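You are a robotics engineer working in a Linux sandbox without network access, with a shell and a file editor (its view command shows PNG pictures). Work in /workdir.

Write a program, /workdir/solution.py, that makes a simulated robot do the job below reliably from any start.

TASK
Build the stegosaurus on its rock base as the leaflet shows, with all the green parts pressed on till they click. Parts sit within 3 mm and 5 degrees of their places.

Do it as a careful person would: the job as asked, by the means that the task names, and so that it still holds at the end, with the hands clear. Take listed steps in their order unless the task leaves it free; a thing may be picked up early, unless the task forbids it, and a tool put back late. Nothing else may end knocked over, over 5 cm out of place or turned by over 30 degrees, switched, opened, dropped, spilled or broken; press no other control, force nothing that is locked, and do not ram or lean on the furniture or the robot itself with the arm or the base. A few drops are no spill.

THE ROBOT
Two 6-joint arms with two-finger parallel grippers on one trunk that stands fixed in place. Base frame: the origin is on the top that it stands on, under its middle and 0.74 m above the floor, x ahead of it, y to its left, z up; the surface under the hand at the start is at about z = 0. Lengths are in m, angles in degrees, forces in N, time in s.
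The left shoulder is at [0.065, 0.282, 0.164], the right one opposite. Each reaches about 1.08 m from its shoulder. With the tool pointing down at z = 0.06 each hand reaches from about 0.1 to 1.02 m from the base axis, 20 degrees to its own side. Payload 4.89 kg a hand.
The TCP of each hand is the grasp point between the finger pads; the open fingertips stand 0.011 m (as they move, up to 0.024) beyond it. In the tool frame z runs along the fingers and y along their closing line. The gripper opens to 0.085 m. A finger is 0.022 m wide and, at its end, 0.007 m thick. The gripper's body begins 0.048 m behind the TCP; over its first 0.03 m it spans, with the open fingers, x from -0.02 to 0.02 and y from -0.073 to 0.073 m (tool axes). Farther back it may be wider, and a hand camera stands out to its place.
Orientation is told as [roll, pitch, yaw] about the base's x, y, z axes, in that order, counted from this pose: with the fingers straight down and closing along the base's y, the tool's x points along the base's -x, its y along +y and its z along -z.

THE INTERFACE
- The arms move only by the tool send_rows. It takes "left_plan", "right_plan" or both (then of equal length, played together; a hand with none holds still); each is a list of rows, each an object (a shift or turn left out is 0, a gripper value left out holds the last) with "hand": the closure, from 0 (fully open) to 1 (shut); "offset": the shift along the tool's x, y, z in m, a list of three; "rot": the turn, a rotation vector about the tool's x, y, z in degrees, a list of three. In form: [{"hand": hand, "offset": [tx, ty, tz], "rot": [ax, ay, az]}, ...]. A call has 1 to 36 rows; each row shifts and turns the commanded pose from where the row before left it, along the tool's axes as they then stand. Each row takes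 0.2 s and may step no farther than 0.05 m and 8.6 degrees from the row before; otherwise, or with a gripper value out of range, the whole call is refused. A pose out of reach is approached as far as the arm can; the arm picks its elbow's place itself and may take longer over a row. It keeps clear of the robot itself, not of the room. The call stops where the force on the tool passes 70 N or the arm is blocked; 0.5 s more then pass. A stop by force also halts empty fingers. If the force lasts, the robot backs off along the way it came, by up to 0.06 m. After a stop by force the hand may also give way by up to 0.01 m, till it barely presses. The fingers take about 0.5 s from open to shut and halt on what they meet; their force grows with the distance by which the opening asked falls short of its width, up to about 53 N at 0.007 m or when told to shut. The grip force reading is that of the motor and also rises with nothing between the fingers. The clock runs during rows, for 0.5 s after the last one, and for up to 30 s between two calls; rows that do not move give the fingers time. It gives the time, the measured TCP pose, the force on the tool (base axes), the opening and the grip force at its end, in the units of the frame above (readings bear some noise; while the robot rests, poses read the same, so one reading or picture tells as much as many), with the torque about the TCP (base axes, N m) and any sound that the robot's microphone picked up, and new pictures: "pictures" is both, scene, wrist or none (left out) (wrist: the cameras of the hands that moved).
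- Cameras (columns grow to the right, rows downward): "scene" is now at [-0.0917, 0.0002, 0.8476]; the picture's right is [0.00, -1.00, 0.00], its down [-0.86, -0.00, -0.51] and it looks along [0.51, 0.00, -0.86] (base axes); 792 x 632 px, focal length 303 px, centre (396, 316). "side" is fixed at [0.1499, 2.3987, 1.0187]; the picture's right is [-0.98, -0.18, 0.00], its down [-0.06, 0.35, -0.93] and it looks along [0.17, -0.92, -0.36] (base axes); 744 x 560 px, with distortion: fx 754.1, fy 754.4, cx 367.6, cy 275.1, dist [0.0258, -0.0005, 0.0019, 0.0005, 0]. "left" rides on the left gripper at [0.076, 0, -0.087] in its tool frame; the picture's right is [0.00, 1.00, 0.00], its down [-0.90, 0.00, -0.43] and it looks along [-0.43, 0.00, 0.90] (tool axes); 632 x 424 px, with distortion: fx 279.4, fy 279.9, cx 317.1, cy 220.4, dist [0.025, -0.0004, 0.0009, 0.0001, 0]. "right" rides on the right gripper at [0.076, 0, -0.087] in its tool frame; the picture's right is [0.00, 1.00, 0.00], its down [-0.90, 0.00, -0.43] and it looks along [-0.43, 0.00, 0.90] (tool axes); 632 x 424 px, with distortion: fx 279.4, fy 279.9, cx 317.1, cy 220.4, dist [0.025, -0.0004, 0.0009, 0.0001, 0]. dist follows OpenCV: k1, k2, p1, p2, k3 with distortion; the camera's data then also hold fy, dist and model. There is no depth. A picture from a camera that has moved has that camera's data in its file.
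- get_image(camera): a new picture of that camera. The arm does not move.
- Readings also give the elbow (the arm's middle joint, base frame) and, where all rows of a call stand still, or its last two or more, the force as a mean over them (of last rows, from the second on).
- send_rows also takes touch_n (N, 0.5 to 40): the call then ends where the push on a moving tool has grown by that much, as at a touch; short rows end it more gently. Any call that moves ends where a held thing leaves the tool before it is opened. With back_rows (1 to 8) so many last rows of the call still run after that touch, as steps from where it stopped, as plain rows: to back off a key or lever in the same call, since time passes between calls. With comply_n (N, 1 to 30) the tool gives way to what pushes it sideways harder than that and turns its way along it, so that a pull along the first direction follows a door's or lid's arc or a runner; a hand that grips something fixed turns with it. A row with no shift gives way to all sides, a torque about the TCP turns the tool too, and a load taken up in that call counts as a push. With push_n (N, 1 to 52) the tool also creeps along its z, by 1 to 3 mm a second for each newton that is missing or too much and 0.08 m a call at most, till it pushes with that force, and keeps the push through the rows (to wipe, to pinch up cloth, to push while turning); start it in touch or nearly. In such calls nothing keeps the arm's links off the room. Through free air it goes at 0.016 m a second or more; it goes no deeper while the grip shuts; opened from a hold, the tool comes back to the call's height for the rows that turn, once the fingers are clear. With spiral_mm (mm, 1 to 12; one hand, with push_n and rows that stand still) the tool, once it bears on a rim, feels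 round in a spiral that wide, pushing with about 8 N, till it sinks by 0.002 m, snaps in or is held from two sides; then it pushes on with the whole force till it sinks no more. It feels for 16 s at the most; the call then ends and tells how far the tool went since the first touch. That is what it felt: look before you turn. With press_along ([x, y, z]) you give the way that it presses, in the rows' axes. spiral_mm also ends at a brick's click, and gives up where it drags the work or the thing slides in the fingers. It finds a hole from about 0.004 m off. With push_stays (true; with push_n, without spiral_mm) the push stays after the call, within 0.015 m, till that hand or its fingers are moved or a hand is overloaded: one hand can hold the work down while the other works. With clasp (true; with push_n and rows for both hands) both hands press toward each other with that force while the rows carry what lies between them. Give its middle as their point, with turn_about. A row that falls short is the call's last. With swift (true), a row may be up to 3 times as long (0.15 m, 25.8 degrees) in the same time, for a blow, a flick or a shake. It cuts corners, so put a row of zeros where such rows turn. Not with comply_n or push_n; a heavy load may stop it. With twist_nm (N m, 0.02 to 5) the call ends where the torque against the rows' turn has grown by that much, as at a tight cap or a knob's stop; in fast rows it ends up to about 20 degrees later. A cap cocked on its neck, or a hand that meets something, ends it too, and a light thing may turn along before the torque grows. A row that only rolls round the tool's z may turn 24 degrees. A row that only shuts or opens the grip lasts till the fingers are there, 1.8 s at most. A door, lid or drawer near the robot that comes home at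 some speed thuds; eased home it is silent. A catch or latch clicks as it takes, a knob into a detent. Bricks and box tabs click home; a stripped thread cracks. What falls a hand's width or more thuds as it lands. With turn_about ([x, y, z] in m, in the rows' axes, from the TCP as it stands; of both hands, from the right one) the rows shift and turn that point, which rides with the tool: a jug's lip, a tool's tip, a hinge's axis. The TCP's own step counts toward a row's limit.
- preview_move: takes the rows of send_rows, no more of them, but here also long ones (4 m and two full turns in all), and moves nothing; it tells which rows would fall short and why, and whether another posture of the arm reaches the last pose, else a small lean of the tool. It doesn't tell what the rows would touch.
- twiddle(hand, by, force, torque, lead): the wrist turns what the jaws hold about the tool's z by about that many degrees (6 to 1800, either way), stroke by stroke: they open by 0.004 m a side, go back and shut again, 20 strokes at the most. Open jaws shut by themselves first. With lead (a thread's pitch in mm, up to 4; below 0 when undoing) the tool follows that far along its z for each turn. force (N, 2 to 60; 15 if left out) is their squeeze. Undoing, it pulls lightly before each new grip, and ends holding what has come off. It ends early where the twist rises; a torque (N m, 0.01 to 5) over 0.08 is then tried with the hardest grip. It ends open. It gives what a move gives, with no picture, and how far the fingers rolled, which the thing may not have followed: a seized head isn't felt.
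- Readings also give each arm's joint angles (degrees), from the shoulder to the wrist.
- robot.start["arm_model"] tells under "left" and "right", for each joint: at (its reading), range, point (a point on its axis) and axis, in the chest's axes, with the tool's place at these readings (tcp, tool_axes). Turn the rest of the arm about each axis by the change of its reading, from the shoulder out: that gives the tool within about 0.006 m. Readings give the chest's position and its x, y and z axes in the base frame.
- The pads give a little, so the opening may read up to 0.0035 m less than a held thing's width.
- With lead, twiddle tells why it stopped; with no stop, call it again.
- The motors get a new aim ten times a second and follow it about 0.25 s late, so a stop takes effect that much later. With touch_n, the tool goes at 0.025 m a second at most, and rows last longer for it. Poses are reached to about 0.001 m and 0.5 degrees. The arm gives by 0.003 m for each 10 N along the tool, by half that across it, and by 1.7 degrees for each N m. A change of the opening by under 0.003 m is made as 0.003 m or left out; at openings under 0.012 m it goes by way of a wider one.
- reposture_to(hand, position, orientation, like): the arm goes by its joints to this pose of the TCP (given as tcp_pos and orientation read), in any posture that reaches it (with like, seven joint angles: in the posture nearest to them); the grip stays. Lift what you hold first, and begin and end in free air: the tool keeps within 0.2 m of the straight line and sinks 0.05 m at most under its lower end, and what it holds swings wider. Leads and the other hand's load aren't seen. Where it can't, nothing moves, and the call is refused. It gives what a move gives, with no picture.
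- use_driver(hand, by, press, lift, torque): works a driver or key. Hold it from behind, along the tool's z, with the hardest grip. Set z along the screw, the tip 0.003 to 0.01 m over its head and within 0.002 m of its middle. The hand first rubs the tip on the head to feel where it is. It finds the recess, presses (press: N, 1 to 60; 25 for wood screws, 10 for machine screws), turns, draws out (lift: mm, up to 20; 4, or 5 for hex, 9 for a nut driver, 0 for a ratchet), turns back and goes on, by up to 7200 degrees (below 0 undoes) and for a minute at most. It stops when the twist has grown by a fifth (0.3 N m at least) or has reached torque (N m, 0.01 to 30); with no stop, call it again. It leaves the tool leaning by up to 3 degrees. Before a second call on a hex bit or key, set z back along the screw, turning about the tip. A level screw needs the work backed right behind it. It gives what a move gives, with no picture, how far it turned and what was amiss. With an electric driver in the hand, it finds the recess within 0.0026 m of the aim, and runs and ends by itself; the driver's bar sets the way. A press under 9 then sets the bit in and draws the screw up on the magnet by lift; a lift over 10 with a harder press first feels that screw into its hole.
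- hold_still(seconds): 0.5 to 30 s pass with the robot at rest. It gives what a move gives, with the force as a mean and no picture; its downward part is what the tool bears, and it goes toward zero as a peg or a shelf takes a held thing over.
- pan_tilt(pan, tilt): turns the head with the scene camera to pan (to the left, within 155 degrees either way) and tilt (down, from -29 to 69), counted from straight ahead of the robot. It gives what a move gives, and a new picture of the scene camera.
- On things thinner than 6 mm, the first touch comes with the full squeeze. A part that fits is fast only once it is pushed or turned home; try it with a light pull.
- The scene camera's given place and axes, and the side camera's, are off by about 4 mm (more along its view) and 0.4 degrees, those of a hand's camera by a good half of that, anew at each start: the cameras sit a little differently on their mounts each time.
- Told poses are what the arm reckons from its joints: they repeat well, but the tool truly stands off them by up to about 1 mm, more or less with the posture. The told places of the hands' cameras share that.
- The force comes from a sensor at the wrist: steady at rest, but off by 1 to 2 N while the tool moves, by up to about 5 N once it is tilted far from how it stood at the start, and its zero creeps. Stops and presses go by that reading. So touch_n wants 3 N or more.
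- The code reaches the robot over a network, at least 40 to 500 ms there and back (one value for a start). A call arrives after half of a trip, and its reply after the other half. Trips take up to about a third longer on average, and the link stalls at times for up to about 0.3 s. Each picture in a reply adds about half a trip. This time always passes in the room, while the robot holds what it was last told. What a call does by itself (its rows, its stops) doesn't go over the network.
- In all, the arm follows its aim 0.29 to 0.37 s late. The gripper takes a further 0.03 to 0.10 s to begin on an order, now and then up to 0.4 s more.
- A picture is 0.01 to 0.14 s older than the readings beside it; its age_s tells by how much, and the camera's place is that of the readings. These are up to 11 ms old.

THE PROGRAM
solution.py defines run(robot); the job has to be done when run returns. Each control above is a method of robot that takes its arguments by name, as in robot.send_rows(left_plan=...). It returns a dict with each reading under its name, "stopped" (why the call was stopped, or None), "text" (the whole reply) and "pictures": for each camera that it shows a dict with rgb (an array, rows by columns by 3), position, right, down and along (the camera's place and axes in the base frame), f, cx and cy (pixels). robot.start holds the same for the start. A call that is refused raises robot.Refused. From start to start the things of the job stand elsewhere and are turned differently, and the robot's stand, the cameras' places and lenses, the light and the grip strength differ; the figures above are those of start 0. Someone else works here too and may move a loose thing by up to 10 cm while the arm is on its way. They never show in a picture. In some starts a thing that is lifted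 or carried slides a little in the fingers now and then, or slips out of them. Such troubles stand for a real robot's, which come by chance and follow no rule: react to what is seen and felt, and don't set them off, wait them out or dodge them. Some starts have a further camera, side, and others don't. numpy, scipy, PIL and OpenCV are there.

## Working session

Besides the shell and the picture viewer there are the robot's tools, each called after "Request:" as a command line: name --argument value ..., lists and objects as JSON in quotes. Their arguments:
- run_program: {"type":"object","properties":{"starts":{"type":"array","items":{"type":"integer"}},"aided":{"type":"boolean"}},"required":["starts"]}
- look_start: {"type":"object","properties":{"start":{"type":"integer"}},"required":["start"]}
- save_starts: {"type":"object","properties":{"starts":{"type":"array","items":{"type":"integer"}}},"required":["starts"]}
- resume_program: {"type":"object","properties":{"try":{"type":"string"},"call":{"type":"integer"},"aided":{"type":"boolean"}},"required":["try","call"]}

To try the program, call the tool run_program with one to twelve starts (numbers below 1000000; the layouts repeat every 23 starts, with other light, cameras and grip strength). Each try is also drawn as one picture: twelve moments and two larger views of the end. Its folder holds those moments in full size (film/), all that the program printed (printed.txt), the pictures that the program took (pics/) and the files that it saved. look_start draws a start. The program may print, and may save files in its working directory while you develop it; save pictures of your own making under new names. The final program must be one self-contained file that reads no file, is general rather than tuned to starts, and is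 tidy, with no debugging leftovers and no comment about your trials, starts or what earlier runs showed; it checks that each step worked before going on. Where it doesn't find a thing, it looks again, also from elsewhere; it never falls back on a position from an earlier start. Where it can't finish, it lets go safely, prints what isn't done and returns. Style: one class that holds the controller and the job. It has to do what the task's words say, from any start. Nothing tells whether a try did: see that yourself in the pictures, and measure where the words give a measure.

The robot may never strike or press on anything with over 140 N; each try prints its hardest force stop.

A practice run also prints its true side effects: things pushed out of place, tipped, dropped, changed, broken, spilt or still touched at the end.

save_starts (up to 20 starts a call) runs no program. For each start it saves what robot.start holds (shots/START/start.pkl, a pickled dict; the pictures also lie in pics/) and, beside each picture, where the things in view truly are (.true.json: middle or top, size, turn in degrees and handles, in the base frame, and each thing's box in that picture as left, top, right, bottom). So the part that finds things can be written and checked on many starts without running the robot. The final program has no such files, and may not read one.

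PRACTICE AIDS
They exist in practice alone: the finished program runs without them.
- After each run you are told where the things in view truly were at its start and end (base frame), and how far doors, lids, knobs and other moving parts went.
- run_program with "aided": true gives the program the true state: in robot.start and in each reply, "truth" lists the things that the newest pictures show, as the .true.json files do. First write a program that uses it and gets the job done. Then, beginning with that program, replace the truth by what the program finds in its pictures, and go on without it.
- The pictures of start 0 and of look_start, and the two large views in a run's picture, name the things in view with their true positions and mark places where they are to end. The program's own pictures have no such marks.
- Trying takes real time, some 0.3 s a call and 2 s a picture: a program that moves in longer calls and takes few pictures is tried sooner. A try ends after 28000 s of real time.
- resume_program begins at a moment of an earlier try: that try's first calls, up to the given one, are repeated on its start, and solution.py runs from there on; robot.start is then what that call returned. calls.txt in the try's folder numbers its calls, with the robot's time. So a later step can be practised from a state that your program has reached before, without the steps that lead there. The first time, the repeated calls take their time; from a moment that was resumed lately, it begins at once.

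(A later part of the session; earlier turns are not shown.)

```bash
cd /workdir; sed -n 1220,1645p dev/core.py
```

```text
        free, pose = self.fit_best(part, views, ANYHOW, guesses, (6, 4, 2), 0.85), part.pose
        resting = self.fit_best(part, views, RESTING, [rested(part.kind, each) for each in [pose] + guesses],
                                (6, 4, 2), min(free, 0.85))
        if resting > free - 0.06 or apply(pose, model.corners)[:, 2].min() < -4:
            return resting
        part.pose = pose
        return free

    def find_stray(self, hand):
        """Looks for the stray part where it was last, then wherever its colour shows."""
        pose, last = self.stray.pose, middle(self.stray)
        spots, tried, overviews = [last], [], self.surveys(hand)
        while len(tried) < 14:
            spots = [spot for spot in spots if all(norm((spot - other)[:2]) > 25 for other in tried)]
            if spots:
                tried.append(min(spots, key=lambda spot: norm((spot - last)[:2])))
                views = self.views_round(hand, tried[-1])
                if self.fit_stray(views, tried[-1]) > SEEN:
                    self.stray.view = max(views, key=lambda view: self.agreement(self.stray, view))
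                    return
                self.stray.pose = pose
            else:
                views = list(islice(overviews, 1))
                if not views:
                    break
            spots += [spot for view in views for spot, _ in self.unknown_blobs(view, self.stray.kind)]
        kind, self.stray = self.stray.kind, None
        raise RuntimeError(f"the stray {kind} is not to be seen")

    def is_clear(self, model, pose, gap, *more):
        """Whether a shape at a pose keeps a gap to the things around it."""
        near = sorted((norm(middle(thing) - apply(pose, model.middle)) - KIT[thing.kind].radius, index, thing)
                      for index, thing in enumerate([*self.things(), self.leaflet, *more]))
        return all(gap_between(model, pose, KIT[thing.kind], thing.pose) > gap
                   for distance, _, thing in near if distance < model.radius + gap)

    def taking_grips(self, kind, tool, width):
        """The grasps, relative to a part, with which the other hand can take it from a tool that holds it."""
        grasps = (frame(z=rise) @ self.grasp(Record(kind=kind, pose=np.eye(4)), lean) @ frame(yaw=flip)
                  for rise, lean, flip in product((0, 5), (0, 20, -20, 35, -35), (0, 180)))
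        taker, giver = hand_shape(KIT[kind].grip.width + 10), hand_shape(width + 8)
        return (grasp for grasp in grasps
                if grasp[:3, 2] @ tool[:3, 2] > -0.45 and gap_between(taker, grasp, giver, tool) > 1.5)

    def choose_pinch(self, hand, part):
        """A pinch from which the part can be stood up, else one to hand it over, else any that moves it."""
        options = sorted(pinches(part), key=lambda option: -option[0])
        for suits in (can_stand, lambda *hold: next(self.taking_grips(part.kind, *hold), None) is not None, None):
            for _, tool, width in options:
                opened, model = tool @ frame(z=reach(width) - reach(width + 8)), hand_shape(width + 8)
                if (apply(opened, model.corners)[:, 2].min() > -0.5
                        and (suits is None or suits(inv(part.pose) @ tool, width))
                        and self.is_clear(model, opened, 0, part) and self.room(hand, tool) > 3
                        and self.reaches(hand, *self.route(hand, tool @ frame(z=-50)), tool)):
                    return tool, width
        raise RuntimeError(f"the fingers cannot get at the {part.kind}")

    def hand_over(self, giver, grasps):
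        """Passes the held part to the other hand, the two tools leaning towards each other."""
        taker, part = OTHER[giver], self.held[giver]
        width, hold = KIT[part.kind].grip.width, inv(part.pose)
        for (x, swivel), grasp in product(((560, 0), (560, 30), (560, -30), (480, 0), (620, 0)), grasps):
            up, left = -unit(hold[:3, 2] + grasp[:3, 2]), SIDE[giver] * unit(grasp[:3, 2] - hold[:3, 2])
            axes = frame(*KIT[part.kind].middle)
            axes[:3, :3] = np.c_[np.cross(left, up), left, up]
            place = frame(x, 0, 215, yaw=swivel) @ inv(axes)
            goals = {giver: place @ hold, taker: place @ grasp}
            if all(self.room(hand, goal) > 5 and self.is_clear(hand_shape(width + 10), goal, 8)
                   and self.reaches(hand, *self.route(hand, goal @ frame(z=-70)), goal)
                   for hand, goal in goals.items()):
                break
        else:
            raise RuntimeError(f"the hands cannot meet to pass the {part.kind}")
        self.move(giver, *self.route(giver, goals[giver]))
        pose = self.tool(giver) @ part.pose
        self.move(taker, *self.route(taker, pose @ grasp @ frame(z=-70)), opening=width + 10)
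        self.close_on(taker, part.kind, pose @ grasp, width)
        part.pose = inv(self.tool(taker)) @ self.tool(giver) @ part.pose
        self.held[giver], self.held[taker] = None, part
        self.grip(giver, self.opening(giver) + 8)
        self.move(giver, self.tool(giver) @ frame(z=-70), stride=12)
        self.park(giver, wide=True)

    def free_spots(self, hand):
        """Places on the table, first those that are roomy and handy for a hand."""
        spots = np.array(list(product(range(350, 621, 30), range(-420, 421, 30))))
        free = np.full(len(spots), 80.0)
        for thing in [*self.things(), *self.planned(STEPS), self.leaflet]:
            sides = ConvexHull(apply(thing.pose, KIT[thing.kind].corners)[:, :2]).equations
            free = np.minimum(free, (spots @ sides[:, :2].T + sides[:, 2]).max(1))
        return spots[np.argsort(0.1 * abs(spots - (450, SIDE[hand] * 100)).sum(1) - free)]

    def set_down(self, hand):
        """Puts the held part on a free spot of the table, upright if the grip allows it."""
        part, width = self.held[hand], round(self.opening(hand))
        model = KIT[part.kind]
        stance = np.eye(4) if can_stand(inv(part.pose), width) else DOWN @ part.pose
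        stance = frame(*-apply(stance, model.middle)[:2], -apply(stance, model.corners)[:, 2].min()) @ stance
        for (x, y), yaw in product(self.free_spots(HAND[part.kind]), (90, -90, 0, 180)):
            place = frame(x, y, yaw=yaw) @ stance
            goal = place @ inv(part.pose)
            if (self.is_clear(model, place, 15) and self.is_clear(hand_shape(width + 10), goal, 10)
                    and self.room(hand, goal) > 5 and self.room(HAND[part.kind], frame(x, y, 30) @ DOWN) > 5
                    and self.reaches(hand, *self.route(hand, frame(z=20) @ goal), frame(z=-12) @ goal)):
                break
        else:
            raise RuntimeError(f"there is no free spot for the {part.kind}")
        self.move(hand, *self.route(hand, frame(z=20) @ goal))
        self.move(hand, frame(z=-12) @ goal, stride=3, touch_n=4)
        self.push(hand, 1, 1.4)
        self.lose(hand)
        self.grip(hand, width + 10)
        self.move(hand, self.tool(hand) @ frame(z=-45), stride=12)

    def stand_up(self, hand):
        """Sees to it that the stray part stands upright where the hand can take it."""
        for _ in range(5):
            self.park(OTHER[hand], wide=True)
            self.find_stray(hand)
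            part = self.stray
            if part.pose[2, 2] > 0.998:
                part.pose = upright(part.pose)
                self.line_up(part)
                fingers = hand_shape(KIT[part.kind].grip.width + 9)
                if self.is_clear(fingers, self.grasp(part, 0), 0.5) and self.choose_grasp(hand, part):
                    return
            tool, width = self.choose_pinch(hand, part)
            self.move(hand, *self.route(hand, tool @ frame(z=-50)), opening=width + 8)
            self.pick_up(hand, part, tool, width)
            hold = inv(part.pose)
            grasps = [] if can_stand(hold, width) else list(self.taking_grips(part.kind, hold, width))
            if grasps:
                self.hand_over(hand, grasps)
            self.set_down(OTHER[hand] if grasps else hand)
        raise RuntimeError(f"the {self.stray.kind} will not stand")

    # ------------------------------------------------------------ holding the model

    def give_aid(self, hand, aid):
        """Has the hand hold the model as a step needs it, or wait aside."""
        if self.aid[hand] != aid:
            self.withdraw(hand)
        if aid is None:
            self.park(hand)
        elif self.aid[hand] is None:
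            self.park(OTHER[hand])
            (self.hold_head if aid == "head" else self.hold_down)(hand, aid)

    def approach_model(self, hand, name, pose, opening):
        """Brings the hand to a pose relative to a part of the model, and measures that part from there."""
        for _ in range(3):
            view = self.look(hand, *self.route(hand, self.built[name].pose @ pose), opening=opening)
            if self.measure_model(name, [view]):
                return upright(self.built[name].pose)
            self.find_model(hand)
        raise RuntimeError(f"the {name} is not to be seen on the model")

    def hold_down(self, hand, force):
        side = SIDE[hand]
        spot = frame(side * 40, 0, 31, pitch=side * 15) @ frame(z=reach(0) + 4, yaw=90 + 90 * side) @ DOWN
        back = self.approach_model(hand, "back", frame(z=45) @ spot, 0)
        self.aid[hand] = force
        self.move(hand, back @ spot, stride=15)
        self.push(hand, 8, 2)
        if abs((self.tool(hand) - back @ spot)[2, 3] + 5) > 4:
            raise RuntimeError("the fingers missed the model's back")
        self.push(hand, force, 1.6, push_stays=True)

    def hold_head(self, hand, aid):
        neck = self.approach_model(hand, "neck", frame(-73, 0, 70) @ frame(pitch=-20) @ DOWN, 45)
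        head = neck @ inv(PLACES["neck"]) @ PLACES["head"]
        for lean in (50, 45, 40, 35, 30):
            flatter = head @ head_grip(lean + 4)
            if self.room(hand, flatter @ frame(z=-55)) > 5 and self.reaches(hand, flatter @ frame(z=-55), flatter):
                break
        grip = head @ head_grip(lean)
        self.aid[hand] = aid
        self.move(hand, grip @ frame(z=-55))
        self.move(hand, grip, stride=10, touch_n=5)
        self.grip(hand, 0)
        if abs(self.opening(hand) - KIT["head"].grip.width) > 4:
            raise RuntimeError("the fingers missed the model's head")

    def withdraw(self, hand):
        if self.aid[hand] == "head":
            self.grip(hand, 45)
            self.move(hand, self.tool(hand) @ frame(z=-60), stride=15)
        elif self.aid[hand]:
            self.move(hand, frame(z=55) @ self.tool(hand), stride=6)
        self.aid[hand] = None

    # ------------------------------------------------------------ fitting a part

    def measure_load(self, hand, views, doubtful):
        """Finds how the part sits in the fingers, where it may have slid."""
        part = self.held[hand]
        gripped = part.pose
        share, fitted = self.fit(part, views, IN_HAND), part.pose
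        # Too little of a thin part shows between the fingers to search widely without cause.
        if share < 0.6 and (doubtful or from_table(part.kind)):
            guesses = [frame(x, 0, z + 15, pitch=pitch) @ frame(z=-15) @ gripped
                       for pitch, x, z in product((0, 12, -12, 24, -24), (0, 6, -6), (0, 6, -4, 12))]
            if self.fit_best(part, views, SLID, guesses, enough=0.75) < max(0.6, share + 0.15):
                part.pose = fitted

    def aim(self, step, doubtful):
        """Measures the held part and its seat from both sides; returns the seat's pose."""
        hand, part, parent = step.hand, self.held[step.hand], self.built[step.parent]
        for _ in range(3):
            seat = upright(parent.pose @ step.seat)
            spots = [seat @ frame(y=side * 40) @ inv(part.pose) for side in (1, -1)]
            spots.sort(key=lambda spot: norm((spot - self.tool(hand))[:2, 3]))
            lift = frame(z=self.flying_height(hand, *spots) - spots[0][2, 3])
            views = [self.look(hand, *self.route(hand, lift @ spots[0])), self.look(hand, lift @ spots[1])]
            self.measure_load(hand, views, doubtful)
            if self.measure_model(step.parent, views):
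                seat = upright(parent.pose @ step.seat)
                self.move(hand, lift @ seat @ inv(part.pose))
                return seat
            if self.aid[OTHER[hand]] is None:
                self.find_model(hand)
        raise RuntimeError(f"the {step.parent} is not to be seen on the model")

    def gap(self, hand, seat):
        """How high the held part stands over its seat."""
        return (self.tool(hand) @ self.held[hand].pose - seat)[2, 3]

    def rock(self, hand):
        """Presses the held part down while rocking it a little about each axis."""
        rows = [{"rot": (1.3 * sign * axis).tolist()} for axis in np.eye(3)[::-1] for sign in 2 * (1, 0, -1, -1, 0, 1)]
        self.send(hand, rows, push_n=18, press_along=(-self.tool(hand)[2, :3]).tolist(),
                  turn_about=(self.held[hand].pose[:3, 3] / 1000).tolist())

    def work_on(self, hand, seat, touch, spiral):
        """Works a green part down its peg as far as its catch; returns whether it got there."""
        if touch <= NEARLY_HOME:
            if not self.clicked:
                self.push(hand, 26, 2)
            return True
        for attempt in range(4):
            self.rock(hand)
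            if self.clicked or self.gap(hand, seat) <= NEARLY_HOME:
                return True
            on_rim = attempt == 0 and self.gap(hand, seat) > touch - 1.5
            if on_rim and not self.push(hand, 8, 0.6, spiral_mm=spiral):
                break
        return self.gap(hand, seat) < touch - 2.5

    def feel_in(self, hand, seat, touch, spiral, depth):
        """Feels a part with no catch into its seat; returns whether it went in."""
        if NEARLY_HOME < touch < depth - NEARLY_HOME:
            self.push(hand, 9, 1.6)
        if self.gap(hand, seat) > NEARLY_HOME and not self.push(hand, 8, 0.6, spiral_mm=spiral):
            return False
        if self.gap(hand, seat) > 2.5:
            self.push(hand, 9, 1.6)
        return self.gap(hand, seat) < max(depth - 4, touch - depth + 2.5)

    def insert(self, hand, seat, depth, spiral):
        """Lowers the held part onto its seat and feels it in; returns whether it went in."""
        part = self.held[hand]
        self.move(hand, frame(z=depth + 2.5) @ seat @ inv(part.pose), stride=12, still=1, touch_n=5)
        self.push(hand, 6, 0.4 * depth + 0.4)
        touch = self.gap(hand, seat)
        if touch < -4:
            raise RuntimeError(f"the {part.kind} met no seat")
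        if KIT[part.kind].colour == "green":
            fitted = self.work_on(hand, seat, touch, spiral)
        else:
            fitted = self.feel_in(hand, seat, touch, spiral, depth)
        if not fitted and touch > depth + 1.5:
            part.pose = frame(z=touch - depth) @ part.pose
        return fitted

    def press_home(self, step, shift):
        """Presses a green part from above with shut fingers until it clicks."""
        hand, part, model = step.hand, self.built[step.name], KIT[step.kind]
        height = model.corners[:, 2].max() + reach(0)
        top = part.pose @ frame(model.grip.x + shift, 0, height, yaw=-model.grip.turn) @ DOWN
        self.rise(hand, top[2, 3] + 15 - self.tool(hand)[2, 3])
        self.move(hand, frame(z=15) @ top, opening=0, still=3)
        self.move(hand, frame(z=8) @ top)
        self.push(hand, 8, 2.4)
        if -4 < (self.tool(hand) - top)[2, 3] < 7:
            for force in (30, 40, 51):
                if not self.clicked:
                    self.push(hand, force, 1.8)
        self.push(hand, 1, 1.6)

    def inspect(self, step):
        """Looks whether a part sits on its seat."""
        hand, part, parent = step.hand, self.built[step.name], self.built[step.parent]
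        self.rise(hand, self.flying_height(hand, self.tool(hand), self.tool(hand)) - self.tool(hand)[2, 3])
        above = self.tool(hand)
        for side in (1, -1):
            view = self.look(hand, frame(*parent.pose[:3, 1] * side * 40) @ above)
            if self.measure_model(step.parent, [view]):
                share = self.fit(part, [view], ON_MODEL)
                error = unframe(inv(parent.pose @ step.seat) @ part.pose)
                self.follow(parent)
                if share > 0.4 and norm(error[:3]) < 3 and norm(error[3:]) < 5:
                    return True
        return False

    def attach(self, step):
        hand, model = step.hand, KIT[step.kind]
        part, green = self.held[hand], model.colour == "green"
        self.clicked = False
        for spiral in (3, 5):
            seat = self.aim(step, spiral > 3)
            fitted = self.insert(hand, seat, step.depth, spiral)
            self.push(hand, 1, 1.4)
            if fitted:
                break
            self.rise(hand, step.depth + 8)
        else:
            raise RuntimeError(f"the {step.name} does not go in")
        self.held[hand], self.built[step.name] = None, part
        part.pose, part.place = seat, PLACES[step.name]
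        self.grip(hand, model.grip.width + 9)
        for shift in (0, 4, -4):
            if green and not self.clicked:
                self.press_home(step, shift)
            seated = self.inspect(step)
            if seated and (self.clicked or not green):
                return
        if not seated:
            raise RuntimeError(f"the {step.name} is not on its seat")
        self.silent.append(step.name)

    # ------------------------------------------------------------ the whole job

    def stand_down(self):
        """Frees both hands and takes them out of the way."""
        for hand in SIDE:
            self.withdraw(hand)
        for hand in sorted(SIDE, key=lambda hand: -SIDE[hand] * self.tool(hand)[1, 3]):
            self.rise(hand, 20)
            self.park(hand, wide=True)
        for hand in SIDE:
            if self.held[hand]:
                self.set_down(hand)
                self.park(hand, wide=True)

    def walled_in(self, part):
        """Whether the model, as it will stand when a part's turn comes, would keep the hand from it."""
        turn = max(index for index, each in enumerate(STEPS) if each.kind == part.kind)
        self.line_up(part)
        return way_down(self.grasp(part, 0), KIT[part.kind].grip.width + 14, self.planned(STEPS[:turn])) < 3

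    def put_aside(self, hand):
        self.stand_up(hand)
        self.take(hand, self.stray.kind)
        self.set_down(hand)
        self.aside.append(self.stray)
        self.stray = None

    def clear_rack(self, hand):
        """Stands those of the rack's parts on the table that the tail would overhang."""
        if self.stray:
            self.put_aside(hand)
        for shift in {place[0, 3] for place in RACK_SLOTS
                      if self.walled_in(Record(kind="pink plate", pose=self.rack.pose @ place))}:
            self.stand_down()
            self.view_rack(hand, shift)
            for part in [part for part in self.loose if not from_table(part.kind) and self.walled_in(part)]:
                self.make_stray(part)
                self.put_aside(hand)

    def do(self, step):
        if self.stray:
            self.stand_up(step.hand)
            self.take(step.hand, step.kind)
        self.withdraw(step.hand)
        self.give_aid(OTHER[step.hand], step.aid)
        if not self.held[step.hand]:
            self.take(step.hand, step.kind)
        self.attach(step)

    def persist(self, name, action, *arguments):
        """Carries out an action; after trouble, frees the hands and tries again."""
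        for attempt in range(7):
            try:
                if attempt or self.stray:
                    self.stand_down()
                    self.make_room()
                return action(*arguments)
            except RuntimeError as trouble:
                print(f"{name}, attempt {attempt + 1}: {trouble}")
                self.stray = self.built.pop(name, self.stray)
        raise RuntimeError(f"no attempt worked for the {name}")

    def tidy(self):
        """Takes the hands clear and sees that the leaflet stands where it stood."""
        self.stand_down()
        self.find_leaflet()
        for _ in range(3):
            error = unframe(inv(self.leaflet.home) @ self.leaflet.pose)
            if norm(error[:2]) < 20 and abs(error[5]) < 6:
                return
            self.slide_leaflet(self.leaflet.home)

    def build(self):
        self.prepare()
        for each in STEPS:
            if each.kind == "tail":
                self.persist("room for the tail", self.clear_rack, each.hand)
            self.make_stray(next((part for part in self.aside if part.kind == each.kind), None))
            self.persist(each.name, self.do, each)

    def run(self):
        for task in (self.build, self.tidy):
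            try:
                task()
            except (RuntimeError, self.robot.Refused) as trouble:
                print(f"Stopped: {trouble}")
        missing = [each.name for each in STEPS if each.name not in self.built]
        for fault, names in (("Not fitted", missing), ("Not heard to click", self.silent)):
            if names:
                print(f"{fault}: {', '.join(names)}")
        if not missing + self.silent:
            print("The stegosaurus is built.")


def run(robot):
    Builder(robot).run()
```

```bash
cd /workdir; sed -n 108,132p dev/core.py; cat dev/tail.py; cat dev/exp_whole.py dev/exp_rec.py dev/mk.sh dev/show.sh; cat dev/off.py
```

```text
def leg(*sections):
    rings = [mirrored(*[(end * x, y, z) for end in (1, -1) for x, y in ((a, b / 2), (0.55 * a, b))])
             for a, b, z in sections]
    circle = np.array([(np.cos(a), np.sin(a)) for a in np.radians(np.arange(0, 360, 30))])
    pin = np.vstack([level(3.1 * circle, 35.9), level(3.1 * circle, 42), level(2.1 * circle, 43)])
    return shape([np.vstack(pair) for pair in zip(rings, rings[1:])] + [pin], colour="green", period=180,
                 grip=Record(x=0, tip=21, turn=90, width=2 * sections[3][0]))


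def plate(colour, tab, half, waist, height):
    blade = mirrored(*[(end * x, y, z) for end in (1, -1)
                       for x, y, z in ((tab, 2.5, 10.4), (half, 2.5, waist), (1.5, 1.5, height))])
    return shape([blade, block(0, 0, 2 * tab, 5, 0, 10.41)], colour=colour, period=180,
                 grip=Record(x=0, tip=14, turn=180, width=5))


def spike():
    prong = np.array([(side * x, y, z) for side in (1, -1) for x, y, z in (
        (2.5, -2, 10), (2.5, 4, 10), (2.5, 4.7, 20.7), (2.5, 10.7, 20.7), (1, 15, 36.4), (1, 17, 36.4))])
    return shape([block(0, 0, 5, 8, 0, 10.01), prong, prong * (1, -1, 1)], colour="ivory", period=180,
                 grip=Record(x=0, tip=13, turn=90, width=5))




import pickle, time, warnings
np.set_printoptions(suppress=True,precision=2,linewidth=170)
class Rec:
    def __init__(s,r,n=0): s._r=r; s.n=n; s.start=r.start; s.Refused=r.Refused
    def __getattr__(s,k):
        f=getattr(s._r,k)
        def g(**a):
            s.n+=1; return f(**a)
        return g
class Dev(Builder):
    quiet=0; seat=np.eye(4)
    def say(s,*a): print('[%d %.0f]'%(s.robot.n,s.reply['time']),*a)
    def fit(s,thing,views,spread,radii=(5,3,2),calibrate=False):
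        p0=thing.pose; r=super().fit(thing,views,spread,radii,calibrate)
        if not s.quiet and spread[0]!=.5 and spread[3]<8: s.say('  fit',thing.kind,'held' if thing is s.held[views[0].hand] else 'agree' if spread[0]==.3 else '','%.2f'%r,unframe(thing.pose),'d',unframe(inv(p0)@thing.pose),unframe(s.mount_error[views[0].hand]) if calibrate else '')
        return r
    def fit_best(s,thing,views,spread,*a,**k):
        q=s.quiet; s.quiet=1; p0=thing.pose; r=super().fit_best(thing,views,spread,*a,**k); s.quiet=q
        if not q: s.say('  best',thing.kind,'held' if thing is s.held[views[0].hand] else '','%.2f'%r,unframe(thing.pose),'d',unframe(inv(p0)@thing.pose))
        return r
    def take_stock(s,v):
        s.quiet=1; super().take_stock(v); s.quiet=0
        s.say('  stock','; '.join('%s %s %.2f r%d'%(t.kind,unframe(t.pose)[[0,1,5]].round(),t.share,t.range) for t in s.loose))
    def send(s,hand,rows,**o):
        try: return super().send(hand,rows,**o)
        finally:
            extra=[l for l in s.reply['text'].split('\n') if not l.startswith(('stops so far','left_','right_','time','chest','head pan','left joints','right joints'))]
            if extra: s.say('  TEXT',hand,' | '.join(extra))
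    def push(s,hand,force,seconds,**o):
        r=super().push(hand,force,seconds,**o)
        d=unframe(inv(s.seat)@s.tool(hand)@s.held[hand].pose) if s.held[hand] else unframe(s.tool(hand)@DOWN)
        s.say('  ','spiral' if 'spiral_mm' in o else 'push',hand,force,d,'F',s.reply[hand+'_wrist_force'],'open %.1f'%s.opening(hand)); return r
    def insert(s,hand,seat,*a): s.seat=seat; return super().insert(hand,seat,*a)
    def choose_grasp(s,*a):
        r=super().choose_grasp(*a); s.say('  grasp',r,r and 'gap %.1f'%s.clearance(s.grasp(a[1],r[0]),r[1],a[1])); return r
    def rock(s,hand):
        super().rock(hand); s.say('  ','rock',hand,18,unframe(inv(s.seat)@s.tool(hand)@s.held[hand].pose),'F',s.reply[hand+'_wrist_force'],'open %.1f'%s.opening(hand))
    def put_aside(s,h): s.say('  ASIDE',s.stray.kind,unframe(s.stray.pose)); super().put_aside(h)
    def choose_pinch(s,hand,part):
        r=super().choose_pinch(hand,part); s.say('  PINCH',unframe(part.pose),'tool',unframe(r[0]@DOWN),r[1],'hold',unframe(inv(part.pose)@r[0]@DOWN)); return r
    def fit_stray(s,v,spot):
        s.quiet=1; r=super().fit_stray(v,spot); s.quiet=0; s.say('  STRAY',s.stray.kind,spot,'%.2f'%r,unframe(s.stray.pose)); return r
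    def hand_over(s,*a): s.say('  HANDOVER'); super().hand_over(*a); s.say('  handed')
    def set_down(s,h): s.say('  SETDOWN',h); super().set_down(h); s.say('  set',unframe(s.stray.pose))
    def stand_up(s,h): s.save('stand_%d'%s.robot.n); s.say('  STANDUP'); super().stand_up(h)
    def close_on(s,h,kind,g,w):
        try: super().close_on(h,kind,g,w)
        finally: s.say('  closed',h,'w',w,'open %.1f'%s.opening(h),'off',unframe(inv(g)@s.tool(h)))
    def slide_leaflet(s,g): s.say('SLIDE',unframe(s.leaflet.pose),unframe(g)); super().slide_leaflet(g)
    def view_of(s,name):
        v=super().view_of(name)
        pickle.dump(({k:x for k,x in s.reply.items() if k!='pictures'},s.reply['pictures'][name]),open('v%03d_%s.pkl'%(s.robot.n,name),'wb'))
        return v
    def persist(s,name,*a):
        s.save(name); s.say('=====',name); super().persist(name,*a)
    def save(s,name):
        d={k:v for k,v in vars(s).items() if k not in('robot','reply')}; d['start']={k:v for k,v in s.start.items() if k!='pictures'}
        pickle.dump((d,s.robot.n),open(name.replace(' ','_')+'.pkl','wb'))
    @classmethod
    def resume(c,robot,f):
        s=c.__new__(c); d,n=pickle.load(open('/workdir/runs/'+f+'.pkl','rb')); s.aside=[]; vars(s).update(d); s.robot=Rec(robot,n); s.reply=robot.start; return s
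import builtins
_log=open('log.txt','w')
def print(*a):
    builtins.print(*a,file=_log,flush=True)
    if not str(a[0]).startswith('['): builtins.print(*a)
def run(robot):
    t=time.time(); b=Dev(Rec(robot)); b.run(); print('real %.0f s'%(time.time()-t))
import builtins
_log=open('log.txt','w')
def print(*a):
    builtins.print(*a,file=_log,flush=True)
    if not str(a[0]).startswith('['): builtins.print(*a)
class Drop(Dev):
    def do(s,st): s.now=st.name; super().do(st); s.now=None
    def take(s,h,kind):
        super().take(h,kind)
        if s.now in s.drops:
            s.drops.remove(s.now); p=s.held[h]; rng=s.rng
            T=s.tool(h); low=apply(T@p.pose,KIT[p.kind].corners)[:,2].min()
            H=rng.uniform(30,60); T=frame(z=H-low)@T; s.move(h,T)
            if rng.random()<.7:
                c=frame(*T[:3,3]); T2=frame(z=20)@c@frame(roll=rng.choice([-35,35]),pitch=rng.uniform(-10,25))@inv(c)@T
                if s.reaches(h,T2): s.move(h,frame(z=20)@T,T2); T=T2
            s.lose(h); s.move(h,opening=KIT[p.kind].grip.width+8,still=5); s.say('DROP',s.now,H)
            raise RuntimeError('forced drop')
def run(robot):
    t=time.time(); b=Drop(Rec(robot)); k=int(robot.start['left_tcp_pos'][0]*1e4); b.rng=np.random.default_rng(k)
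    b.drops=[x.name for x in STEPS if b.rng.random()<.45]; print('drops',b.drops)
    b.run(); print('real %.0f s'%(time.time()-t))
cd /workdir; cat dev/core.py dev/tail.py dev/exp.py > solution.py; python3 -c "import solution"
# usage: show.sh run [from-pattern]
awk -v p="$2" 'p==""||$0~p{f=1} f' /workdir/runs/$1/log.txt | grep -v "STATE${3:+\|$3}" | sed 's/ M \[.*\]//; s/; the commanded pose.*//; s/  */ /g' | cut -c1-190
# offline helpers
import sys,json,pickle,time; sys.path.insert(0,'/workdir/dev'); sys.path.insert(0,'/workdir')
from core import *
from mont import grid
np.set_printoptions(suppress=True,precision=2,linewidth=170)
def pic(run,n):
    j=json.load(open(f'/workdir/runs/{run}/pics/{n}.json'));j['rgb']=cv2.imread(f'/workdir/runs/{run}/pics/{n}.png')[...,::-1];return j
def state(f):
    b=Builder.__new__(Builder);b.aside=[];vars(b).update(pickle.load(open(f'/workdir/runs/{f}.pkl','rb'))[0]);return b
def view(b,h,P,opening=85):
    u=unframe(camera_pose(P)@inv(b.mount[h])@DOWN);b.reply={'pictures':{h:P},h+'_opening':opening/1000,h+'_tcp_pos':u[:3]/1000,h+'_orientation':u[3:]};return b.view_of(h)
def draw(b,v,thing,size=420,gamma=.7):
    pose=v.tool@thing.pose if thing is b.held[v.hand] else thing.pose;m=KIT[thing.kind]
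    ix=visible_edges(v,thing.kind,pose,b.blockers(v,thing,pose))[0];al=pixels(v,apply(pose,m.corners));al=np.clip(al,0,[632,424])
    c=(al.min(0)+al.max(0))/2;z=min(7,size/(np.ptp(al,axis=0).max()+16));A=np.array([[z,0,size/2-z*c[0]],[0,z,size/2-z*c[1]]])
    im=cv2.warpAffine(((np.clip(v.image[...,::-1],0,255)/255.)**gamma*255).astype(np.uint8),A,(size,size),flags=cv2.INTER_CUBIC)
    if len(ix):
        at=pixels(v,apply(pose,m.points[ix]));along=unit(pixels(v,apply(pose,m.points[ix]+.1*m.along[ix]))-at);q,n,w=find_edges(v,at,along,2);r=((at-q)*n).sum(1)
        for p,r,w in zip(at,r,w): cv2.circle(im,tuple(((A@[*p,1])*16).astype(int)),16,(255,0,0) if w<.15 else (255,255,255) if abs(r)<.6 else (0,0,255),-1,cv2.LINE_AA,4)
    return im
def rv(b,run,n,h=None):
    import glob
    f=glob.glob('/workdir/runs/%s/v%03d_%s.pkl'%(run,n,h or '*'))[0];h=f.split('_')[-1][:-4]
    r,P=pickle.load(open(f,'rb'));r['pictures']={h:P};b.reply=r;return b.view_of(h)
```

```bash
cd /workdir; for s in 41 43; do echo "=== $s"; grep -n "attempt\|Stopped\|Not fitted" runs/032_start$s/log.txt | cut -c1-160; done; sh dev/show.sh 032_start41 "first hind leg" "agree\|stock" | grep -v "fit base\|push" | head -90
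```

```text
=== 41
80:first hind leg, attempt 1: the thick leg slipped out of the fingers
103:first hind leg, attempt 2: the thick leg slipped out of the fingers
123:first hind leg, attempt 3: the thick leg slipped out of the fingers
128:first hind leg, attempt 4: the stray thick leg is not to be seen
149:second hind leg, attempt 1: no standing thick leg is to be seen
153:second hind leg, attempt 2: the stray thick leg is not to be seen
160:second hind leg, attempt 3: no standing thick leg is to be seen
164:second hind leg, attempt 4: the stray thick leg is not to be seen
171:second hind leg, attempt 5: no standing thick leg is to be seen
175:second hind leg, attempt 6: the stray thick leg is not to be seen
182:second hind leg, attempt 7: no standing thick leg is to be seen
183:Stopped: no attempt worked for the second hind leg
185:Not fitted: second hind leg, belly, back, neck, tail, head, front orange plate, red plate, hind orange plate, pink neck plate, yellow neck plate, yellow tai
=== 43
37:plaque, attempt 1: the plaque slipped out of the fingers
42:plaque, attempt 2: a place is out of the left hand's reach
48:plaque, attempt 3: stopped in row 29 (left hand): the arm was blocked (upper arm on something outside); the commanded pose is now the measured one
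52:plaque, attempt 4: stopped in row 2 (left hand): the arm was blocked (upper arm on something outside); the commanded pose is now the measured one
56:plaque, attempt 5: stopped in row 2 (left hand): the arm was blocked (upper arm on something outside); the commanded pose is now the measured one
60:plaque, attempt 6: stopped in row 2 (left hand): the arm was blocked (upper arm on something outside); the commanded pose is now the measured one
64:plaque, attempt 7: the left hand fell short
65:Stopped: no attempt worked for the plaque
67:Stopped: stopped in row 2 (left hand): the arm was blocked (upper arm on something outside); the commanded pose is now the measured one
68:Not fitted: plaque, first front leg, second front leg, first hind leg, second hind leg, belly, back, neck, tail, head, front orange plate, red plate, hind or
[103 218] ===== first hind leg
[106 222] grasp (0, 48) gap 43.8
[107 225] fit thick leg 0.83 [ 630.54 -470.46 0.03 0.24 -0.06 101.89] d [ 0.09 -0.09 0.04 0.11 -0.04 -0.02] 
[110 230] closed right w 34 open 34.0 off [ 0.39 0.25 -0.27 -0.1 0.1 0.29]
[114 238] fit thick leg held 0.89 [ -0.37 -0.01 44.31 -179.9 -0.17 89.74] d [ 0.29 0.01 0.26 -0.04 0.14 -0.04] 
[114 238] best base 0.71 [474.77 -42.94 -0.58 0.54 0.04 106.42] d [-0.25 0.83 0.34 0.45 -0.17 -0.01]
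[116 241] TEXT right stopped in row 1 (right hand): the held thing left the tool
first hind leg, attempt 1: the thick leg slipped out of the fingers
[122 249] STANDUP
[128 263] STRAY thick leg [480.36 5.24 92.79] 0.12 [480.24 3.61 14.01 -0.01 0. 104.13]
[134 280] STRAY thick leg [606.47 21.8 12. ] 0.87 [626.36 28.29 9.74 90.09 0.01 -72.14]
[135 280] PINCH [626.36 28.29 9.74 90.09 0.01 -72.14] tool [ 589.39 16.38 25.26 -0.02 45. -162.15] 34 hold [ -0. 15.58 38.82 -0. -45.09 -90. ]
[139 290] closed right w 34 open 34.0 off [-0.65 0.52 0.28 0.15 -0.3 0.03]
[140 292] SETDOWN right
[144 302] TEXT right stopped in row 9 (right hand): the force on the tool changed by as much as was asked
[147 308] set [620.13 -29.97 0.73 -0.01 0.13 179.92]
[153 324] STRAY thick leg [620.09 -29.98 22.23] 0.81 [619.62 -29.75 -0.39 -0.05 -0.01 179.88]
[154 324] grasp (0, 48) gap 38.6
[155 324] grasp (0, 48) gap 38.6
[157 331] fit thick leg 0.82 [619.53 -29.85 -0.57 0.27 -0.01 179.71] d [ 0.09 0.1 -0.18 0.27 -0.01 -0.17] 
[160 336] closed right w 34 open 34.0 off [ 0.74 -0.57 -0.37 0. 0. 0.31]
[165 342] TEXT right stopped in row 8 (right hand): the held thing left the tool
first hind leg, attempt 2: the thick leg slipped out of the fingers
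[171 351] STANDUP
[177 365] STRAY thick leg [558.67 -1.33 92.43] 0.86 [572.03 -9.75 12.54 -0.02 -82.25 153.08]
[178 365] PINCH [572.03 -9.75 12.54 -0.02 -82.25 153.08] tool [587.8 -17.76 39.01 -0. 0. 153.06] 20 hold [23.85 0. 21.1 0. 82.25 0. ]
[182 374] closed right w 20 open 20.0 off [ 0.2 0.17 -0.09 -0.3 0.3 -0.14]
[183 376] SETDOWN right
[187 383] TEXT right stopped in row 10 (right hand): the force on the tool changed by as much as was asked
[190 388] set [619.93 -9.08 13.13 -3.1 -82.54 92.84]
[196 404] STRAY thick leg [619.82 -30.4 15.92] 0.87 [619.72 -9.03 12.56 -0.21 -82.24 89.81]
[197 404] PINCH [619.72 -9.03 12.56 -0.21 -82.24 89.81] tool [619.52 -35.96 29.29 -0.04 -45. 89.63] 20 hold [12.94 0. 28.95 0. 37.24 0. ]
[201 414] closed right w 20 open 20.0 off [ 0.58 0.12 -0.18 -0.22 0. 0.02]
[202 415] SETDOWN right
[205 418] TEXT right heard: thud | stopped in row 7 (right hand): the held thing left the tool
first hind leg, attempt 3: the thick leg slipped out of the fingers
[206 420] TEXT left heard: thud
[211 426] STANDUP
[217 440] STRAY thick leg [621.56 -34.55 86.78] 0.09 [630.22 -16.72 79.61 -3.09 -70.59 67.46]
[235 475] STRAY thick leg [698.28 -12.51 12. ] 0.01 [631.08 -16.5 26.88 0. -82.14 65.34]
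first hind leg, attempt 4: the stray thick leg is not to be seen
[246 490] grasp (0, 48) gap 6.4
[247 492] fit thick leg 0.84 [ 541.31 -256.14 0.1 0.17 0.07 81.1 ] d [ 0.05 -0.17 0.06 0.06 0.01 0.19] 
[250 498] closed right w 34 open 33.5 off [ 0.11 0.21 -0.3 -0.3 0.2 -0.2 ]
[254 505] fit thick leg held 0.89 [ -0.43 -0.1 44.67 179.94 -0.32 90.05] d [ 0.37 -0.23 -0.07 -0.03 -0.05 0.15] 
[254 505] best base 0.77 [474.56 -43.07 -0.48 0.3 -0.05 106.4 ] d [-0.07 0.24 0.1 -0.25 -0.09 -0.02]
[258 521] TEXT right heard: snap
[258 521] rock right 18 [ 0.75 -0.22 -1.12 0.24 -0.88 -0.05] F [-5.9, -0.5, 16.9] open 33.5
[262 528] best base 0.79 [475.12 -43.12 -0.85 -0.19 0.03 106.18] d [-0.2 -0.53 -0.37 -0.49 0.08 -0.22]
[262 528] fit thick leg 0.87 [480.24 5.56 13.88 0.15 -0.04 106.58] d [ 0.32 0.52 -0.12 0.15 -0.04 0.4 ] 
[262 528] ===== second hind leg
second hind leg, attempt 1: no standing thick leg is to be seen
[280 557] STANDUP
[286 570] STRAY thick leg [475.05 -43.13 20.65] 0.03 [475.6 -43.74 0. 0. 0. 107.51]
[304 605] STRAY thick leg [696.43 -12.48 12. ] 0.04 [477.13 -41.35 -0. 0. 0. 107.57]
second hind leg, attempt 2: the stray thick leg is not to be seen
second hind leg, attempt 3: no standing thick leg is to be seen
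[330 644] STANDUP
[336 657] STRAY thick leg [475.05 -43.13 20.65] 0.04 [475.6 -42.69 0. -0. -0. 106.69]
[354 692] STRAY thick leg [698.26 -13.12 12. ] 0.04 [478.29 -42.98 -0. 0. -0. 109.81]
second hind leg, attempt 4: the stray thick leg is not to be seen
second hind leg, attempt 5: no standing thick leg is to be seen
[380 731] STANDUP
[386 744] STRAY thick leg [475.05 -43.13 20.65] 0.02 [474.85 -44.62 0.01 -0. -0. 107.92]
[404 780] STRAY thick leg [698.79 -12.64 12. ] 0.09 [476.11 -43.86 -0. 0. -0. 105.21]
second hind leg, attempt 6: the stray thick leg is not to be seen
second hind leg, attempt 7: no standing thick leg is to be seen
Stopped: no attempt worked for the second hind leg
[435 826] SLIDE [302. -5. 0. 0. 0. 90.5] [304. -38. 0. 0. 0. 90.5]
Not fitted: second hind leg, belly, back, neck, tail, head, front orange plate, red plate, hind orange plate, pink neck plate, yellow neck plate, yellow tail plate, pink tail plate, inner sp
real 671 s
```

```bash
cd /workdir; for s in 30 45 33 34 42; do echo "=== $s"; grep -n "attempt\|Stopped\|Not fitted" runs/032_start$s/log.txt | cut -c1-160; done; grep -h "left the tool" runs/032_start*/log.txt | cut -c1-260
```

```text
=== 30
171:tail, attempt 1: the tail slipped out of the fingers
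186:tail, attempt 2: the tail slipped out of the fingers
197:tail, attempt 3: the fingers did not get hold of the tail
209:tail, attempt 4: the fingers did not get hold of the tail
333:yellow tail plate, attempt 1: no yellow plate is to be seen in the rack
389:yellow tail plate, attempt 2: the yellow plate will not stand
410:yellow tail plate, attempt 3: the fingers did not get hold of the yellow plate
435:yellow tail plate, attempt 4: the fingers did not get hold of the yellow plate
490:yellow tail plate, attempt 5: the fingers did not get hold of the yellow plate
515:yellow tail plate, attempt 6: the fingers did not get hold of the yellow plate
530:yellow tail plate, attempt 7: the fingers did not get hold of the yellow plate
531:Stopped: no attempt worked for the yellow tail plate
537:Not fitted: yellow tail plate, pink tail plate, inner spike, outer spike
=== 45
137:neck, attempt 1: the neck is no longer where it was
303:outer spike, attempt 1: the spike slipped out of the fingers
331:outer spike, attempt 2: the spike slipped out of the fingers
333:outer spike, attempt 3: stopped in row 2 (left hand): the held thing left the tool; the commanded pose is now the measured one
349:outer spike, attempt 4: the stray spike is not to be seen
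356:outer spike, attempt 5: no spike is to be seen in the rack
372:outer spike, attempt 6: the stray spike is not to be seen
377:outer spike, attempt 7: no spike is to be seen in the rack
378:Stopped: no attempt worked for the outer spike
380:Not fitted: outer spike
=== 33
121:belly, attempt 1: the belly slipped out of the fingers
187:tail, attempt 1: the tail is no longer where it was
=== 34
118:back, attempt 1: the back slipped out of the fingers
220:red plate, attempt 1: the red plate slipped out of the fingers
227:red plate, attempt 2: the fingers cannot get at the red plate
=== 42
119:back, attempt 1: the back slipped out of the fingers
[276 524]   TEXT left heard: thud | stopped in row 5 (left hand): the held thing left the tool; the commanded pose is now the measured one
[168 352]   TEXT right stopped in row 5 (right hand): the held thing left the tool; the commanded pose is now the measured one
[169 350]   TEXT right heard: thud | stopped in row 6 (right hand): the held thing left the tool; the commanded pose is now the measured one
[346 717]   TEXT left stopped in row 5 (left hand): the held thing left the tool; the commanded pose is now the measured one
[116 241]   TEXT right stopped in row 1 (right hand): the held thing left the tool; the commanded pose is now the measured one
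[165 342]   TEXT right stopped in row 8 (right hand): the held thing left the tool; the commanded pose is now the measured one
[205 418]   TEXT right heard: thud | stopped in row 7 (right hand): the held thing left the tool; the commanded pose is now the measured one
[171 337]   TEXT right stopped in row 5 (right hand): the held thing left the tool; the commanded pose is now the measured one
[75 155]   TEXT left stopped in row 4 (left hand): the held thing left the tool; the commanded pose is now the measured one
[466 918]   TEXT left stopped in row 5 (left hand): the held thing left the tool; the commanded pose is now the measured one
[535 1075]   TEXT left stopped in row 2 (left hand): the held thing left the tool; the commanded pose is now the measured one
outer spike, attempt 3: stopped in row 2 (left hand): the held thing left the tool; the commanded pose is now the measured one
```

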